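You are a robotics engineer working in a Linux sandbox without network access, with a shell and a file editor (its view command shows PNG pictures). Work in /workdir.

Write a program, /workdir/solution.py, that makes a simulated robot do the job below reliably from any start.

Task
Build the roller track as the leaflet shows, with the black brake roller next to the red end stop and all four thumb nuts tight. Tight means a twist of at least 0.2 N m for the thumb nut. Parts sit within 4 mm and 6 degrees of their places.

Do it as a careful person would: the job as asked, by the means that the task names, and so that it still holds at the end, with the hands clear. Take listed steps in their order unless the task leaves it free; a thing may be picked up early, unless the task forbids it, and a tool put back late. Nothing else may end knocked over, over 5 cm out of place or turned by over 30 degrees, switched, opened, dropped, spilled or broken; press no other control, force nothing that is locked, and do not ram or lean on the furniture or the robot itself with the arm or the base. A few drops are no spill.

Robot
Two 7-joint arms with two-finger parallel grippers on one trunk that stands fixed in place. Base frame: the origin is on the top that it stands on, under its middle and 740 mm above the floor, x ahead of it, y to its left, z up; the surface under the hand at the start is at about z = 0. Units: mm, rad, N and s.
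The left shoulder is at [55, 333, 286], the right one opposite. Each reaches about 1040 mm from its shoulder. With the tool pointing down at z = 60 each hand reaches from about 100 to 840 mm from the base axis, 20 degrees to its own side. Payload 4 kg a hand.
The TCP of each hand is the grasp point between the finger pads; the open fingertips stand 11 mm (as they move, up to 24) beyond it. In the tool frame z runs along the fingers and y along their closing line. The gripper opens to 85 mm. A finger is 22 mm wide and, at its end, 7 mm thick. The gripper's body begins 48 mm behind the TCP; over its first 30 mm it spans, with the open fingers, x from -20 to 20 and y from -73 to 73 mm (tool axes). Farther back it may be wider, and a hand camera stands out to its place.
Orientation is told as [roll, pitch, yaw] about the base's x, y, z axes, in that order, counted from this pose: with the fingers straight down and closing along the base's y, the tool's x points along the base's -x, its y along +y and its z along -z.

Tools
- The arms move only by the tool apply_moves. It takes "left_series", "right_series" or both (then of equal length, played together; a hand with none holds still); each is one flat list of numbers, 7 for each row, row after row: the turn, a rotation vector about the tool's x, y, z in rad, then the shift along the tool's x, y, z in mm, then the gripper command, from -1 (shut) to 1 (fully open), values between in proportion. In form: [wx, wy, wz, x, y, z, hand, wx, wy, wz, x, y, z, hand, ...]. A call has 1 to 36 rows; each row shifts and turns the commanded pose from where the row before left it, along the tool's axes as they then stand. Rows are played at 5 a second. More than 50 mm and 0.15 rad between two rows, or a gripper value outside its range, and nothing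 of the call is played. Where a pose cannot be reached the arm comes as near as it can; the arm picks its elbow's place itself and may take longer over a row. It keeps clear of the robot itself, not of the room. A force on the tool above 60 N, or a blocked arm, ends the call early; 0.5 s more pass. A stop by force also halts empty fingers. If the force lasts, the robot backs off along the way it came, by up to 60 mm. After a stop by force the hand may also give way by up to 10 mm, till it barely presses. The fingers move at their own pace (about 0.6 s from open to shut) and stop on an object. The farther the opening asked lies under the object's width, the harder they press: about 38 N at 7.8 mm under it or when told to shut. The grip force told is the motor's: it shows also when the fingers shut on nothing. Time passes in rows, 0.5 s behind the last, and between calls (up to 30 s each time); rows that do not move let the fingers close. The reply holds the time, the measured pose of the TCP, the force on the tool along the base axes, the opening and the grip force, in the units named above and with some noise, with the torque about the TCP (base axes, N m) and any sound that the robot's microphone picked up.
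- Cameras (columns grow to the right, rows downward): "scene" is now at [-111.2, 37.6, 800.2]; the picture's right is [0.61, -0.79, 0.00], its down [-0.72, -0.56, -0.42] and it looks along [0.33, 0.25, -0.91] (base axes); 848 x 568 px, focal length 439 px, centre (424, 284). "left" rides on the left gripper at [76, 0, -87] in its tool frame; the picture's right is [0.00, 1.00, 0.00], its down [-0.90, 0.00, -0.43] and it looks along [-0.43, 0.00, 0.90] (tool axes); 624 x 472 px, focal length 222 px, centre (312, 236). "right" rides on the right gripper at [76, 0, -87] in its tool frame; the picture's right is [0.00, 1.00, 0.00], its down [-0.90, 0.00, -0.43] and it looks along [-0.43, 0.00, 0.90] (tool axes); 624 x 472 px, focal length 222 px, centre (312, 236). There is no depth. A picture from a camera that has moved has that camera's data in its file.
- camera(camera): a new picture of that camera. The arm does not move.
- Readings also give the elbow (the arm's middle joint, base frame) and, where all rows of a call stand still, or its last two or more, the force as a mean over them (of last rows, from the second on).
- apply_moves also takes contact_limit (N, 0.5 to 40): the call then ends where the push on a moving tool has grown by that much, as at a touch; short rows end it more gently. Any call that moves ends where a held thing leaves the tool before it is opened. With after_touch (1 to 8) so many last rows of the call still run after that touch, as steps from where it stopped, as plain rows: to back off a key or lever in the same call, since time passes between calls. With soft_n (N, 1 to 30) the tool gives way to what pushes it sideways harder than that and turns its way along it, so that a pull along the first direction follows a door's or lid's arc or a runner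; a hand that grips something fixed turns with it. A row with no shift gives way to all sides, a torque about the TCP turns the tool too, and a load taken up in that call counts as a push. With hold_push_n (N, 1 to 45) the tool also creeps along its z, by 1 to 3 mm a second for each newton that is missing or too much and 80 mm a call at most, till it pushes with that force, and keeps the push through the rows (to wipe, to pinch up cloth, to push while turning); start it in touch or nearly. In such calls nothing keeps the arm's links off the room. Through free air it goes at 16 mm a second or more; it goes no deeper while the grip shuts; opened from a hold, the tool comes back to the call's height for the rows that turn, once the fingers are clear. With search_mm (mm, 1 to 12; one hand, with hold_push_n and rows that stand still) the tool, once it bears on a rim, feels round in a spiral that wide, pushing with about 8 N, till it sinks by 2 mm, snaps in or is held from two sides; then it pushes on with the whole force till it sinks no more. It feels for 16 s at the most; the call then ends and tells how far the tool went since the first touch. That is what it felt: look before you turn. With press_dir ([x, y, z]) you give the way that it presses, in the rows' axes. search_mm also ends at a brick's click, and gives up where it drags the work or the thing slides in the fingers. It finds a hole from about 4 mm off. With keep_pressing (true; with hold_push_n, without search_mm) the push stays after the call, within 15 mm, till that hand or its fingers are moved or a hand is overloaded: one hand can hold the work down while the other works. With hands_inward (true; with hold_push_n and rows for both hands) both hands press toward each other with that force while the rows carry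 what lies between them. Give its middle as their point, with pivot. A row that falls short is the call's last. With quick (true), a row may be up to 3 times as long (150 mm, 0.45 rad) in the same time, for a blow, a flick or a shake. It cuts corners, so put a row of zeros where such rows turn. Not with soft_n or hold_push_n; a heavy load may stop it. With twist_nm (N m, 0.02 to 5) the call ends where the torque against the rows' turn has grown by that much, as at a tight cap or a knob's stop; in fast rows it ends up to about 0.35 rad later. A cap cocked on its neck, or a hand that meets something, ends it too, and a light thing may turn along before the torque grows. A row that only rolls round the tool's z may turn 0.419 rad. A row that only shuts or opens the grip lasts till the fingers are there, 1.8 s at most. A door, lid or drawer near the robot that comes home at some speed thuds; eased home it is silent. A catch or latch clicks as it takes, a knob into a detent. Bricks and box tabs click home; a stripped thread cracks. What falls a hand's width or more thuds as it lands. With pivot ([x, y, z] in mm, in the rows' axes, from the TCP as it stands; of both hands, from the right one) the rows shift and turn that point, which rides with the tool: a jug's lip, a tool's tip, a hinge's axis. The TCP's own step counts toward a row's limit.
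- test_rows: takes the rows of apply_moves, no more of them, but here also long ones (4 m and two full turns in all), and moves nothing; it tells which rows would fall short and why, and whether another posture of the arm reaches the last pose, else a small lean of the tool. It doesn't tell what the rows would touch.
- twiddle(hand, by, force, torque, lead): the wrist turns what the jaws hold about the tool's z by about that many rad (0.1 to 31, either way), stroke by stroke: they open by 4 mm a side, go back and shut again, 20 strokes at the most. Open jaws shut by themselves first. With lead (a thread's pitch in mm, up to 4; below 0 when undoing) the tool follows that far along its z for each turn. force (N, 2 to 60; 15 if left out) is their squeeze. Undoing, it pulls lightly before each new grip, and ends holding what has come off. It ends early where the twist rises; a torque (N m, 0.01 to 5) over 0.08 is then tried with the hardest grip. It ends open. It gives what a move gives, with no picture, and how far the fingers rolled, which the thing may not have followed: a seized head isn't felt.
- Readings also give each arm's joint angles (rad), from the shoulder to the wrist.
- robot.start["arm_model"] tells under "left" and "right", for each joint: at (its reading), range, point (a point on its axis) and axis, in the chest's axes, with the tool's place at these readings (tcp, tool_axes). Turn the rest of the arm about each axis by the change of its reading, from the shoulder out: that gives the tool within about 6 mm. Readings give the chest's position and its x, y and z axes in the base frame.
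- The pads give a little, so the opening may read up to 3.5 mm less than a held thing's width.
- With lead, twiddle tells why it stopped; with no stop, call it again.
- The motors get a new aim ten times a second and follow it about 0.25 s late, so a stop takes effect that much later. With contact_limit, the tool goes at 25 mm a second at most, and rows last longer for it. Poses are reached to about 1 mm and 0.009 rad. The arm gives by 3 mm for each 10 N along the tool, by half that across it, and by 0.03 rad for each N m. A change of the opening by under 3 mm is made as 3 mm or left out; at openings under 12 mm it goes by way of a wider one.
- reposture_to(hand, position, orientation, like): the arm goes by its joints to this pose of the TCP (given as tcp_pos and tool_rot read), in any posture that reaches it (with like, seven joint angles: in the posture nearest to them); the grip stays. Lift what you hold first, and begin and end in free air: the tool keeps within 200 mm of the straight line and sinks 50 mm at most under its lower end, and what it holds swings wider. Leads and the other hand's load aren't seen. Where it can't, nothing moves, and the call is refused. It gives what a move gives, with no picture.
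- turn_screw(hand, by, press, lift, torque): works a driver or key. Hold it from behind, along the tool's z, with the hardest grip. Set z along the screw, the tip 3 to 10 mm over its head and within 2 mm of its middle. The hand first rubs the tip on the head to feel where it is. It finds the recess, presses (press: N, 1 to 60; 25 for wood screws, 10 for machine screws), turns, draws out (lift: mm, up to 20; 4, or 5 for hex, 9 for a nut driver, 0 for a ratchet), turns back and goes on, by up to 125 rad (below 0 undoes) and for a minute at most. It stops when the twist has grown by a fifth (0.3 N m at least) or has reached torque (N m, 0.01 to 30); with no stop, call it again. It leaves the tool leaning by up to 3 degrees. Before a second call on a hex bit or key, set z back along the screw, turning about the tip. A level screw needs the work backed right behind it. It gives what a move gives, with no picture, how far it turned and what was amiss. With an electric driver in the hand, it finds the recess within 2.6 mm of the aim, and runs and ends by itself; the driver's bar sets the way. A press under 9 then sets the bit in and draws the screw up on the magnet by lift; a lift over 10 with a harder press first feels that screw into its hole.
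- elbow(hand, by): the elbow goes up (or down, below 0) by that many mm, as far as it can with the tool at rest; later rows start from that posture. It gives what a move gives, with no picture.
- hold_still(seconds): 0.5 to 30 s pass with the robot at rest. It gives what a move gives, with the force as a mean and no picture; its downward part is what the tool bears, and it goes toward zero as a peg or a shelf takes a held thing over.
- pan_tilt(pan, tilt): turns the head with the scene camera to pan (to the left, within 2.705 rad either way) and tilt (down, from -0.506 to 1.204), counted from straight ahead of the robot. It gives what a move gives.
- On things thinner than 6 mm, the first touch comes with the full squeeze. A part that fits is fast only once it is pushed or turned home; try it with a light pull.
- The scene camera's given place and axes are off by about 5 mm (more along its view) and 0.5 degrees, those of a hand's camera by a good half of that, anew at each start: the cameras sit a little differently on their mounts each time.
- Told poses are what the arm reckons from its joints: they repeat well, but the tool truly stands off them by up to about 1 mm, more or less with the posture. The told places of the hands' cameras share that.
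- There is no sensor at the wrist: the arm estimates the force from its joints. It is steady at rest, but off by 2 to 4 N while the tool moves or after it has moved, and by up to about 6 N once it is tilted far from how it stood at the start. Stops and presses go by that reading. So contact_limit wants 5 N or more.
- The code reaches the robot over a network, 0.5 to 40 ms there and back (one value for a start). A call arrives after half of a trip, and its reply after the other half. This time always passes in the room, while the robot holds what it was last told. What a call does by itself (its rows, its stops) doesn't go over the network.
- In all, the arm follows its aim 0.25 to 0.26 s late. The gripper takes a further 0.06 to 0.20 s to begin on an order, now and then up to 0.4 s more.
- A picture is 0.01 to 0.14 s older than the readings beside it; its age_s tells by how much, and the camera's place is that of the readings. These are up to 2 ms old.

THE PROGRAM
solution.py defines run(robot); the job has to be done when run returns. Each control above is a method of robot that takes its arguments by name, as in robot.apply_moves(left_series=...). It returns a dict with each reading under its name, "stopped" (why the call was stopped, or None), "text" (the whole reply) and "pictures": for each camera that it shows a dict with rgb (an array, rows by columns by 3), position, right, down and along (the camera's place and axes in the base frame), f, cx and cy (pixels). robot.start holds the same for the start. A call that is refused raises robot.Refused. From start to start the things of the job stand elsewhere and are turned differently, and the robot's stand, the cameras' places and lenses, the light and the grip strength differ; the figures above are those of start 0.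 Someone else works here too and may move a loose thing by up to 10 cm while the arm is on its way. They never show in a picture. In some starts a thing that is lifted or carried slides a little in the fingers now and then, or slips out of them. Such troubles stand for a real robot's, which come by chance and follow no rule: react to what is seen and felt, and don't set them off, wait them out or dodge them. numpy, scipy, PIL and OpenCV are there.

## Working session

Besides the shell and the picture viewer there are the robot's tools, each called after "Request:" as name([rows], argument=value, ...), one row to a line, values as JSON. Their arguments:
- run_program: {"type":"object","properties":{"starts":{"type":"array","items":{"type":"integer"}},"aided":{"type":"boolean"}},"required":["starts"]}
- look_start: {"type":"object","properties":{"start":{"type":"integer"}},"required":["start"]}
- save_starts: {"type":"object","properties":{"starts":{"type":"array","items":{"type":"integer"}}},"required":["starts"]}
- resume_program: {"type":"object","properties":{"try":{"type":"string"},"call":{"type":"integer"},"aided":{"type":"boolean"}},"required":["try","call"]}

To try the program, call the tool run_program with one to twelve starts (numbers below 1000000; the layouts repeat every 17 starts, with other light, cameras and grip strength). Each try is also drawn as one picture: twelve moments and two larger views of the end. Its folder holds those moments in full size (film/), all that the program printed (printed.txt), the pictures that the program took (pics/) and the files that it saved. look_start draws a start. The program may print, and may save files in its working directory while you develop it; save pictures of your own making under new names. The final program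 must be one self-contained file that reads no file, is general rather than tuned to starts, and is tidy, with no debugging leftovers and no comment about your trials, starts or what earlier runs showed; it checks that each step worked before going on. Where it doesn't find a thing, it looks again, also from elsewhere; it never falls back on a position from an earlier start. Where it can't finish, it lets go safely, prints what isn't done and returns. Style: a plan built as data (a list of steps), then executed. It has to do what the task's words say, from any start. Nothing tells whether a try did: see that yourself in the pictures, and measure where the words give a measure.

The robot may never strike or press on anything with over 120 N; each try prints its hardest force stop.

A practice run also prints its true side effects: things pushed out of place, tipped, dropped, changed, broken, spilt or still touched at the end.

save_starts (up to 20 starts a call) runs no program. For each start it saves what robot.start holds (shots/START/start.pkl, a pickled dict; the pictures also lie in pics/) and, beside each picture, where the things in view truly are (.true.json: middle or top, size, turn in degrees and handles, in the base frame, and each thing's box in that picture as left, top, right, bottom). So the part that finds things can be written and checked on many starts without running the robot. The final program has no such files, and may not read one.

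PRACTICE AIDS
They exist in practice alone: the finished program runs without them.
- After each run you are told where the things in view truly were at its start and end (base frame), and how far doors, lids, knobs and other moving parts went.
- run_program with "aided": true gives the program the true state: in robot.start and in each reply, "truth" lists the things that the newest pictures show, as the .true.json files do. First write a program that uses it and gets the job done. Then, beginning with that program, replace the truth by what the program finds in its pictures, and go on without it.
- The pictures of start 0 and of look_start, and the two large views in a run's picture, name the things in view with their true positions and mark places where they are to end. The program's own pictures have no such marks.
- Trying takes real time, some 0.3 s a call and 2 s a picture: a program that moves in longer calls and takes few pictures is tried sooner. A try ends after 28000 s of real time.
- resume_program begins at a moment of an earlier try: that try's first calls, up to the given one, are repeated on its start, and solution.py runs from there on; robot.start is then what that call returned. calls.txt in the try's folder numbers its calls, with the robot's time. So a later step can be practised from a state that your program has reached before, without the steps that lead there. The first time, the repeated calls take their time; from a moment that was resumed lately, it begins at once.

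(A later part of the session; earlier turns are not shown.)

View /workdir/runs/053_start78/film.png

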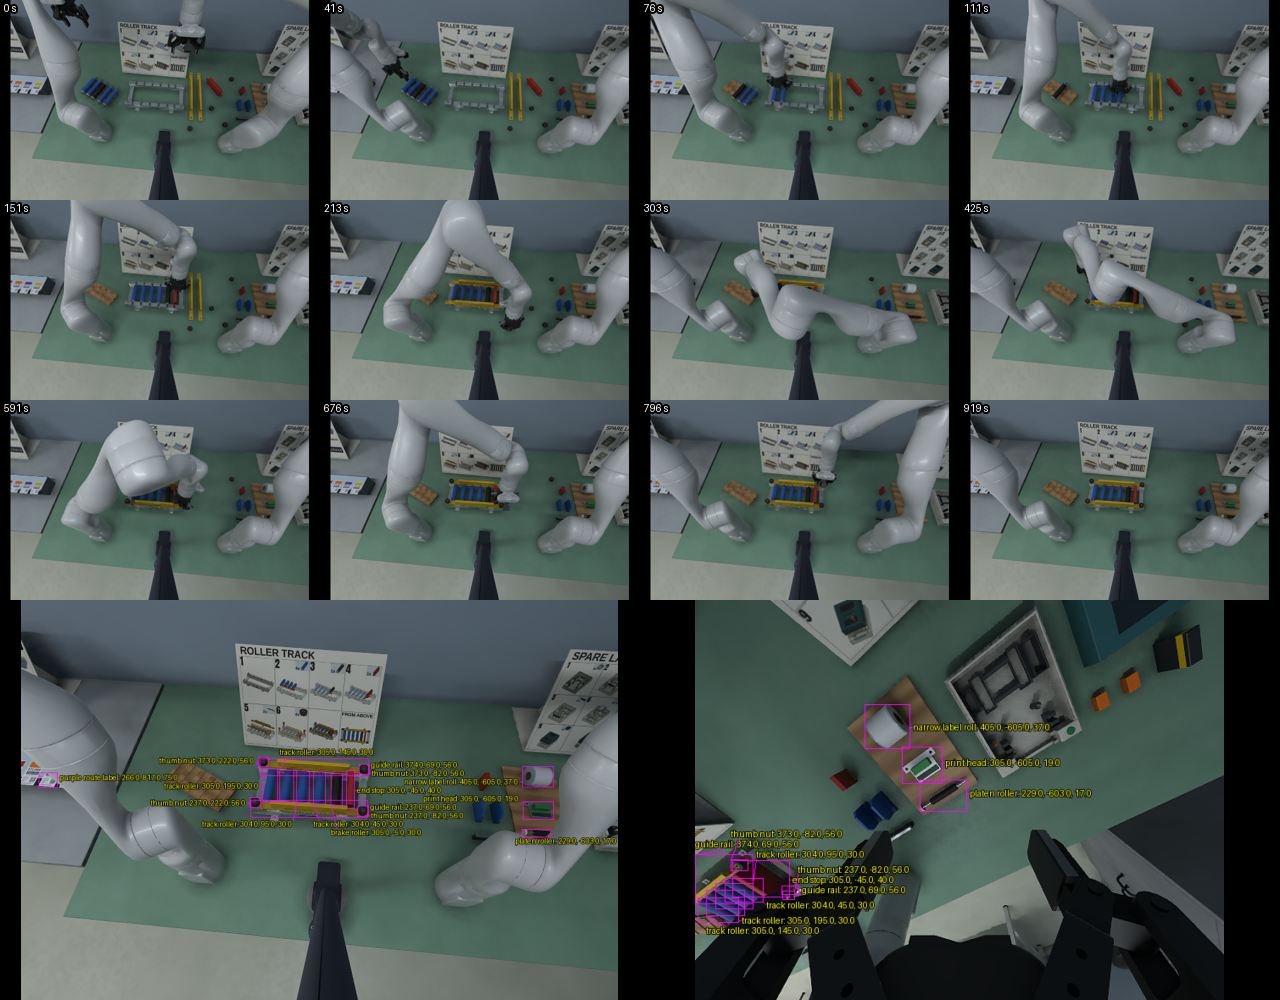

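```bash
cd /workdir && cat t9.py; cat lg.sh; for d in runs/05[23]_start*; do echo -n "$d "; grep -A3 "stroke" $d/log.txt | grep -oE " w 2[0-9.]+ [0-9.]+" | awk '{s+=$3;n++; if($3>m)m=$3}END{print s/n, m}'; done
```

```text
from dv import *
import re,sys
# true turn of each nut between its fitting and the end of its tightening
for run in sorted(glob.glob(f'runs/{int(sys.argv[1]):03d}_*')):
    P={int(f[-8:-4]):f for f in glob.glob(run+'/c[0-9]*.pkl')};out=[]
    calls=[L(run+f'/s{k:02d}.pkl')['call'] for k in range(10,19)];F=L(run+'/s10.pkl')['frame']
    lines=open(run+'/log.txt').read()
    for i in range(4):
        a,b=calls[2*i+1],calls[2*i+2];ys=[]
        for n in sorted(P):
            if a<=n<=b:
                x=[x for x in L(P[n])['truth'] if x['name']=='thumb nut' and np.hypot(*(apply(inverse(F),x['centre'])[:2]-STUDS[i]))<4]
                if x: ys.append((x[0]['yaw'],x[0]['centre'][2]))
        out.append('z%.0f->%.0f turn %.2f'%(ys[0][1],ys[-1][1],36+np.radians((ys[0][0]-ys[-1][0]-np.degrees(36))%360)))
    print(run[5:],' | '.join(out))
#!/bin/bash
# lg.sh run start pattern before after
f=runs/$(printf %03d $1)_start$2/log.txt
grep -v "pic \|^   find.*  \.$" $f | sed "s/{'contact_limit': 12}/CL/; s/the force on the tool changed by as much as was asked.*/TOUCH/; s/; the commanded pose is now the measured one//; s/'press_dir': \[[^]]*\]//; s/  */ /g; s/apply //" | grep -m${6:-1} -B$4 -A$5 -- "$3" | cut -c1-${W:-190}
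runs/052_start63 32.8071 33.7
runs/052_start64 27.7698 28.5
runs/052_start65 35.8093 36.7
runs/052_start66 34.7644 35.5
runs/052_start67 42.7991 43.7
runs/052_start68 42.7991 43.6
runs/052_start69 31.8018 32.5
runs/052_start70 31.7448 32.7
runs/053_start71 22.7645 23.5
runs/053_start72 27.8054 28.7
runs/053_start73 24.7782 25.6
runs/053_start75 40.7976 41.6
runs/053_start76 21.8008 22.5
runs/053_start77 41.7831 42.6
runs/053_start78 29.8088 30.6
runs/053_start79 27.8161 28.7
```

```bash
cd /workdir && awk '/^== 13/{f=1} /^== 14/{f=0} f' runs/053_start76/log.txt | cut -c1-220 | tail -60
```

```text
== 13 tighten thumb nut 2 call 287 t=459.5 cpu=20
   seated tighten thumb nut 2 [ 0.2  0.2 -0.4 -0.  -0.1 -0. ] err [-0.1  0.8 -0.4]
   [288 apply l 1 t=460.3]  [372.3 423.2 101.5] w 36.0 0.0 F [-0.8  1.4  0.5] Tz -0.06 q [-0.7  0.5 -0.6  1.8] 
   [289 apply l 5 t=461.8] {'contact_limit': 12} [372.4 423.1  76.2] w 36.0 0.0 F [ 0.5 -0.1  0.7] Tz 0.08 q [-0.7  0.5 -0.5  1.8] 
   [290 apply l 14 t=466.3]  [372.8 423.1  76.8] w 36.0 0.1 F [ 0.7  0.2 -0.8] Tz -0.11 q [ 0.6  0.8  1.3 -1.3] 
   [291 apply l 2 t=467.6]  [372.8 422.3  77. ] w 26.8 21.3 F [ 0.3 -0.6 -0.3] Tz -0.15 q [ 0.6  0.8  1.3 -1.3] 
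   [292 apply l 13 t=471.6]  [372.5 422.   75.5] w 26.8 21.6 F [ 0.1 -1.8 -0.3] Tz 0.13 q [-0.9  0.7 -0.9  1.5] 
   turn stroke 4.8 lean 0
   [293 apply l 15 t=476.2]  [373.4 422.4  76.2] w 36.4 0.1 F [ 0.3  2.  -0.6] Tz -0.25 q [ 0.3  0.5  0.8 -1.7] 
   [294 apply l 2 t=477.5]  [372.6 422.5  77. ] w 26.8 21.6 F [ 0.   2.1 -1.2] Tz -0.15 q [ 0.3  0.5  0.8 -1.7] 
   [295 apply l 13 t=481.6]  [372.5 421.6  75.9] w 26.8 21.6 F [-0.3 -1.2 -2.2] Tz -0.07 q [-1.   0.7 -1.   1.5] 
   turn stroke 4.8 lean 0
   [296 apply l 15 t=486.3]  [372.6 422.9  76.9] w 35.6 0.0 F [-0.6  0.3 -1.5] Tz -0.07 q [ 0.4  0.6  0.9 -1.6] 
   [297 apply l 2 t=487.4]  [372.7 422.4  76.9] w 26.8 21.9 F [-0.1  1.2 -1. ] Tz -0.11 q [ 0.4  0.6  0.9 -1.6] 
   [298 apply l 13 t=491.4]  [372.3 422.1  75.8] w 26.8 21.6 F [ 2.1 -2.6 -0.2] Tz -0.02 q [-1.1  0.8 -1.2  1.4] 
   turn stroke 4.8 lean 0
   [299 apply l 15 t=496.4]  [372.6 422.   76.6] w 35.6 0.1 F [-1.1  1.4  0.4] Tz -0.14 q [ 0.3  0.5  0.7 -1.7] 
   [300 apply l 2 t=497.7]  [372.4 422.8  76.6] w 26.4 21.5 F [-2.6 -1.3  0.9] Tz -0.24 q [ 0.3  0.5  0.7 -1.7] 
   [301 apply l 13 t=501.8]  [372.4 421.7  75.8] w 26.4 21.9 F [-0.8 -2.2  0.1] Tz 0.09 q [-1.   0.7 -1.   1.5] 
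   turn stroke 4.8 lean 0
   [302 apply l 15 t=506.9]  [373.8 423.7  76.2] w 36.4 0.1 F [ 1.2  0.5 -0.8] Tz -0.22 q [ 0.4  0.6  0.9 -1.6] 
   [303 apply l 2 t=508.2]  [372.2 422.8  76.4] w 25.6 21.7 F [ 1.5  0.9 -0.1] Tz -0.12 q [ 0.4  0.6  0.9 -1.6] 
   [304 apply l 13 t=512.2]  [372.1 421.1  74.9] w 25.2 22.0 F [-0.2 -2.7 -1.6] Tz -0.13 q [-1.   0.7 -1.1  1.4] 
   turn stroke 4.8 lean 0
   [305 apply l 15 t=516.9]  [372.3 422.6  76.6] w 36.0 0.0 F [-0.6  1.  -0.6] Tz -0.01 q [ 0.3  0.5  0.8 -1.7] 
   [306 apply l 2 t=518.0]  [372.8 422.4  76.2] w 25.2 22.3 F [-1.6 -0.3 -1. ] Tz -0.12 q [ 0.3  0.5  0.8 -1.7] 
   [307 apply l 13 t=522.1]  [372.7 421.9  74.9] w 24.8 21.5 F [-0.1 -2.5 -1.5] Tz 0.1 q [-1.   0.8 -1.1  1.4] 
   turn stroke 4.8 lean 0
   [308 apply l 15 t=527.3]  [372.5 423.   76.3] w 36.0 0.1 F [ 0.5 -0.6  0.5] Tz -0.07 q [ 0.3  0.6  0.8 -1.7] 
   [309 apply l 2 t=528.6]  [372.8 422.2  76.3] w 25.6 21.8 F [0.  0.4 0.1] Tz -0.15 q [ 0.3  0.6  0.8 -1.7] 
   [310 apply l 13 t=532.7]  [372.6 421.9  74.7] w 24.8 21.8 F [-1.9 -4.8 -2.3] Tz -0.27 q [-1.   0.8 -1.1  1.4] 
   turn stroke 4.8 lean 0
   [311 apply l 15 t=537.9]  [373.2 423.1  77.3] w 36.0 0.0 F [-0.2  0.6 -0.5] Tz -0.15 q [ 0.3  0.5  0.8 -1.7] 
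   [312 apply l 2 t=539.0]  [372.2 422.4  75.8] w 26.0 21.7 F [-0.4  1.4  0.2] Tz -0.03 q [ 0.3  0.5  0.8 -1.7] 
   [313 apply l 13 t=543.0]  [372.5 422.3  75.1] w 25.6 21.4 F [0.1 1.3 0.3] Tz 0.3 q [-1.1  0.8 -1.2  1.3] 
   turn stroke 4.8 lean 0
   [314 apply l 12 t=546.8]  [372.8 422.4  75.5] w 36.0 0.1 F [0.  1.3 0. ] Tz -0.09 q [ 0.1  0.5  0.6 -0.8] 
   [315 apply l 2 t=547.9]  [373.1 422.3  76.6] w 26.8 22.2 F [0.7 1.2 0. ] Tz -0.07 q [ 0.1  0.5  0.6 -0.8] 
   [316 apply l 7 t=550.3]  [372.7 422.5  77. ] w 26.8 21.4 F [-0.3  0.4 -0.1] Tz -0.11 q [-0.7  0.5 -0.5  0.8] 
   turn stroke 2.6 lean 0
   [317 apply l 7 t=553.0]  [372.3 422.5  76.6] w 35.6 0.1 F [0.4 0.5 0.5] Tz -0.09 q [ 0.1  0.5  0.5 -0.1] 
   [318 apply l 2 t=554.3]  [373.7 422.9  77.2] w 26.4 22.0 F [ 1.8 -1.1  1.2] Tz -0.16 q [ 0.1  0.5  0.5 -0.1] 
   [319 apply l 9 t=556.4] {'twist_nm': 0.248} [373.8 422.6  76.9] w 25.6 22.2 F [-0.7  1.1  0.1] Tz 0.04 q [-0.   0.5  0.3  0.4] stopped in row 7 (left hand): the torque grew by the amount asked; the commanded pose is n
   [320 apply l 3 t=557.7]  [373.1 422.2  76.8] w 36.0 0.1 F [-0.9  1.2 -0.3] Tz -0.05 q [-0.   0.5  0.3  0.4] 
   [321 apply l 2 t=558.9]  [372.7 422.4  75.8] w 25.6 21.5 F [-0.2 -2.5 -0.8] Tz 0.01 q [-0.1  0.5  0.3  0.4] 
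   [322 apply l 9 t=559.7] {'twist_nm': 0.2435} [372.7 422.4  75.7] w 25.6 21.6 F [-0.6  0.5 -0.5] Tz -0.02 q [-0.1  0.5  0.3  0.4] stopped in row 2 (left hand): the torque grew by the amount asked; the commanded pose is
   [323 apply l 3 t=561.0]  [372.9 422.5  76.6] w 36.0 0.1 F [-1.4 -0.1 -1.3] Tz -0.07 q [-0.1  0.5  0.3  0.4] 
   [324 apply l 2 t=562.1]  [372.8 422.5  76.7] w 25.6 21.8 F [-0.2 -2.8 -0.7] Tz 0.03 q [-0.1  0.5  0.3  0.4] 
   [325 apply l 9 t=562.9] {'twist_nm': 0.24619999999999997} [373.2 422.6  76.7] w 26.0 21.9 F [ 0.1 -0.5 -1.1] Tz 0.15 q [-0.1  0.5  0.3  0.4] stopped in row 2 (left hand): the torque grew by the amount asked; the comma
   meets_resistance True
   [326 apply l 3 t=564.4]  [373.2 422.6  76.7] w 36.0 0.1 F [-0.4 -0.1 -1.3] Tz -0.01 q [-0.1  0.5  0.3  0.4] 
   [327 apply l 2 t=565.7]  [373.  422.5  76.8] w 26.0 21.3 F [-0.1 -3.  -0.4] Tz -0.06 q [-0.1  0.5  0.3  0.4] 
   [328 apply l 4 t=567.3]  [372.5 423.3  76.9] w 25.2 21.5 F [-0.3  1.7  0.2] Tz 0.34 q [-0.6  0.5 -0.4  1.2] 
   turn stroke 1.5 lean 0
   [329 apply l 1 t=568.4]  [372.6 423.2  76.9] w 36.4 0.1 F [ 0.3  1.  -0.7] Tz 0.16 q [-0.6  0.5 -0.4  1.2] 
   [330 apply l 2 t=569.3]  [372.3 422.5 112.1] w 36.4 0.0 F [ 0.6  1.6 -0.7] Tz 0.01 q [-0.6  0.4 -0.5  1.3] 
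   [331 pic left]
   seated tighten thumb nut 2 [ 0.   0.2 -6.2 -0.  -0.1 -0. ] err [-0.2  1.  -0.2]
```

```bash
cd /workdir && grep -ln "twiddle\|twist" *.py; for f in $(grep -ln "twiddle\|twist" x*.py a*.py e1.py m1.py); do echo "=== $f"; head -c 2500 $f; done
```

```text
sol.py
solution.py
x1.py
x2.py
x4.py
x8.py
=== x1.py
def run(robot):
    robot=Rec(robot);rd=dict(robot.start);A={h:Arm(robot,h,rd) for h in HANDS};Lf,Rt=A['left'],A['right']
    def go(a,T):
        s=a.play(a.sweep([a.polar_now(),a.polar(T)])+[T]);print(robot.n,'go',a.name,p6(inverse(T)@a.tool),s)
    def true(name,near):
        t=min((t for t in robot.truth if t['name']==name),key=lambda t:np.hypot(*(np.array(t['centre'][:2])-near)));print('  true',name,t['centre'],t['yaw'],t['tilt']);return t
    go(Rt,tool_pose(150,-720,380,-2))
    F=flat_pose(252,26,0,-np.pi/2)
    for a in (Lf,):
        V=[]
        for yaw in (0.6,2.,3.5,4.6):
            go(a,tool_pose(255+30*np.cos(yaw),25+30*np.sin(yaw),150,yaw,.2));V.append(a.look())
        c,F,sh=calibrate(V,F);a.mount=MOUNT@c;print(p6(c),p6(F),sh)
    def down(a,T,lim=12):
        s=a.line(T,step=5,contact_limit=lim);print(robot.n,'down',p6(inverse(T)@a.tool),s,a.reading('contact_force'))
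    def pickplace(a,G,P,w,name,pre=65,up=85,off=(0,0)):
        a.opening=85;go(a,raised(G,pre));a.look();a.grip(w);a.settle(raised(G,30));down(a,G);a.grip(0);print('grip',a.width,a.reading('finger_force'))
        a.line(raised(G,up),20);a.look();true(name,G[:2,3]);print(a.width,a.reading('contact_force'))
        go(a,raised(P,up-(P[2,3]-G[2,3])+10));a.line(raised(P,30));a.settle(raised(P,30));a.look();true(name,P[:2,3])
        down(a,raised(P,-2))
    def release(a,w,name):
        a.grip(w);a.line(raised(a.aim,80));a.grip(85);a.look();t=true(name,a.aim[:2,3]);print('  in frame',apply(inverse(F),t['centre']))
    fy=heading(F)
    for (x,y),u,off in (((324,253),-125,0),((317,295),-75,1.5),((296,423),-25,-2.5)):
        G=tool_pose(x,y,38,np.radians(9)+np.pi);p=apply(F,[u+off,0,46]);P=tool_pose(*p,fy-np.pi/2)
        pickplace(Lf,G,P,35,'track roller');release(Lf,36,'track roller')
    go(Lf,tool_pose(300,-130,200,1.0))
    go(Lf,tool_pose(380,-230,90,-1.57,-.5));Lf.look()
    go(Lf,tool_pose(380,-230,200,-1.57,0))
    go(Lf,tool_pose(150,720,380,2))
    a=Rt;V=[]
    for yaw in (0.,-1.3,-2.6,-4):
        go(a,tool_pose(255+30*np.cos(yaw),25+30*np.sin(yaw),150,yaw,.2));V.append(a.look())
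    c,F,sh=calibrate(V,F);a.mount=MOUNT@c;print(p6(c),p6(F),sh);fy=heading(F)
    G=tool_pose(410,-323,54,np.radians(-1)+np.pi);p=apply(F,[115,0,54]);P=tool_pose(*p,fy-np.pi/2)
    pickplace(a,G,P,30,'end stop',up=100);release(a,30,'end stop')
    G=tool_pose(351+45,-252-1.6,37,np.radians(-2)+np.pi);p=apply(F,[-45,69,77]);P=tool_pose(*p,fy)
    pickplace(a,G,P,24,'guide rail',up=100);re=== x2.py
def run(robot):
    robot=Rec(robot)
    rd=dict(robot.start);a=Arm(robot,'left',rd)
    def rep(tag):
        print(tag,robot.n,'t',rd['time_s'],a.tool[:3,3],round(tool_yaw(a.tool),3),'F',a.reading('contact_force'),'T',a.reading('torque')[2],'w',a.width,a.reading('finger_force'),rd.get('stopped') and rd['stopped'][:60])
    def nut():
        a.look();t=min((t for t in robot.truth if t['name']=='thumb nut'),key=lambda t:np.hypot(t['centre'][0]-323,t['centre'][1]-172));print('   nut',t['centre'],t['yaw'],t['tilt'])
    def rows(by,w,dz=0,st=0.41):
        n=int(np.ceil(abs(by)/st));g=float(np.clip(w/42.5-1,-1,1))
        return [0,0,by/n,0,0,dz/n,g]*n
    def g(w,dz=0): return [0]*5+[dz,float(np.clip(w/42.5-1,-1,1))]
    def do(r,**k): a.call('apply_moves',left_series=r,**k)
    do(rows(1.2,0,.2)+g(35))
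    for i in range(7):
        do(rows(-4.9,35,a.tool[2,3]-76.5)+g(0)+rows(4.9,0,0.5)+g(35));rep('roll')
    nut()
    do(rows(-4.5,35)+g(0))
    for k in range(14):
        do(rows(.2,0,st=.05));rep('tight');nut()
    t=a.reading('torque')[2];do(g(35));d=t-a.reading('torque')[2];print('   twist',round(d,2));nut()
    for st,tw in ((.1,.3),(.1,.5),(.4,.4)):
        do(g(0));rep('shut');do(rows(.4,0,st=st),twist_nm=tw);rep('tw');t=a.reading('torque')[2];do(g(35));d=t-a.reading('torque')[2];print('   twist',round(d,2));nut()
    a.opening=35;a.line(raised(a.aim,50));nut()
=== x4.py
def experiment(job):
    step=PLAN[_S['k']];stud=apply(job.frame,[*step.seat[:2],NUT_TIGHT+.5])
    _,arm,grip,low,high=max(job.sectors(stud),key=lambda s:s[0]);log(low,high)
    nut=job.seated(step,job.views[0]);stud[:2]=nut[:2,3];arm.opening=NUT.opening
    middle=(low+high)/2;yaw=np.clip(middle+wrap(tool_yaw(arm.aim)-middle),low,high)
    tool=flat_pose(*stud,yaw)@grip;arm.settle(raised(tool,24),1.0);arm.reach_down(tool[2,3])
    def roll(a,b,step): return [flat_pose(*stud,x)@grip for x in np.linspace(a,b,int(abs(b-a)/step)+2)]
    done=0
    for i in range(22):
        length=high-low if done<30 else 1.6
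        start=middle+length/2;arm.aim=arm.tool
        back=roll(yaw,start,.4);arm.play(back+back[-1:],[NUT.opening]*len(back)+[0])
        arm.opening=0;t0=arm.reading('torque')[2]
        st=arm.play(roll(start,start-length,.4 if done<30 else .14)[1:],twist_nm=0.28);t1=arm.reading('torque')[2]
        yaw=start-length+wrap(tool_yaw(arm.tool)-start+length);done+=start-yaw
        arm.grip(NUT.opening);log(f'STROKE {start-yaw:.2f} done {done:.1f} {t0} {t1} {arm.reading("torque")[2]} {st}')
=== x8.py
def experiment(job):
    arm=job.arms[1];arm.opening=36;arm.aim=arm.tool;arm.parked=False;job.arm=arm
    stud=apply(job.frame,[*STUDS[0],56.5]);grip=NUT.grip(0,0)
    def tr():
        arm.look();x=min((x for x in job.robot.truth if x['name']=='thumb nut'),key=lambda x:np.linalg.norm(x['centre']-stud));return x['yaw']
    y0=tr();stud[:2]=job.seated(PLAN[11],arm.look())[:2,3]
    yaw=tool_yaw(arm.aim)+0.6
    at=lambda a:flat_pose(*stud,a)@grip
    job.travel(arm,raised(at(yaw),24));arm.settle(raised(at(yaw),24),1);arm.reach_down(at(yaw)[2,3]);arm.aim=arm.tool
    arm.line(at(yaw))
    for T in (0.1,0.15,0.2,0.25,0.3,0.4,0.5,0.6):
        r=job.robot.twiddle(hand='right',by=3,force=15,torque=T,lead=1.0);arm.readings.update(r)
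        log('>> T',T,'true %.3f'%(36.84+np.radians((y0-tr()+5)%360-5)),r['stopped'])
```

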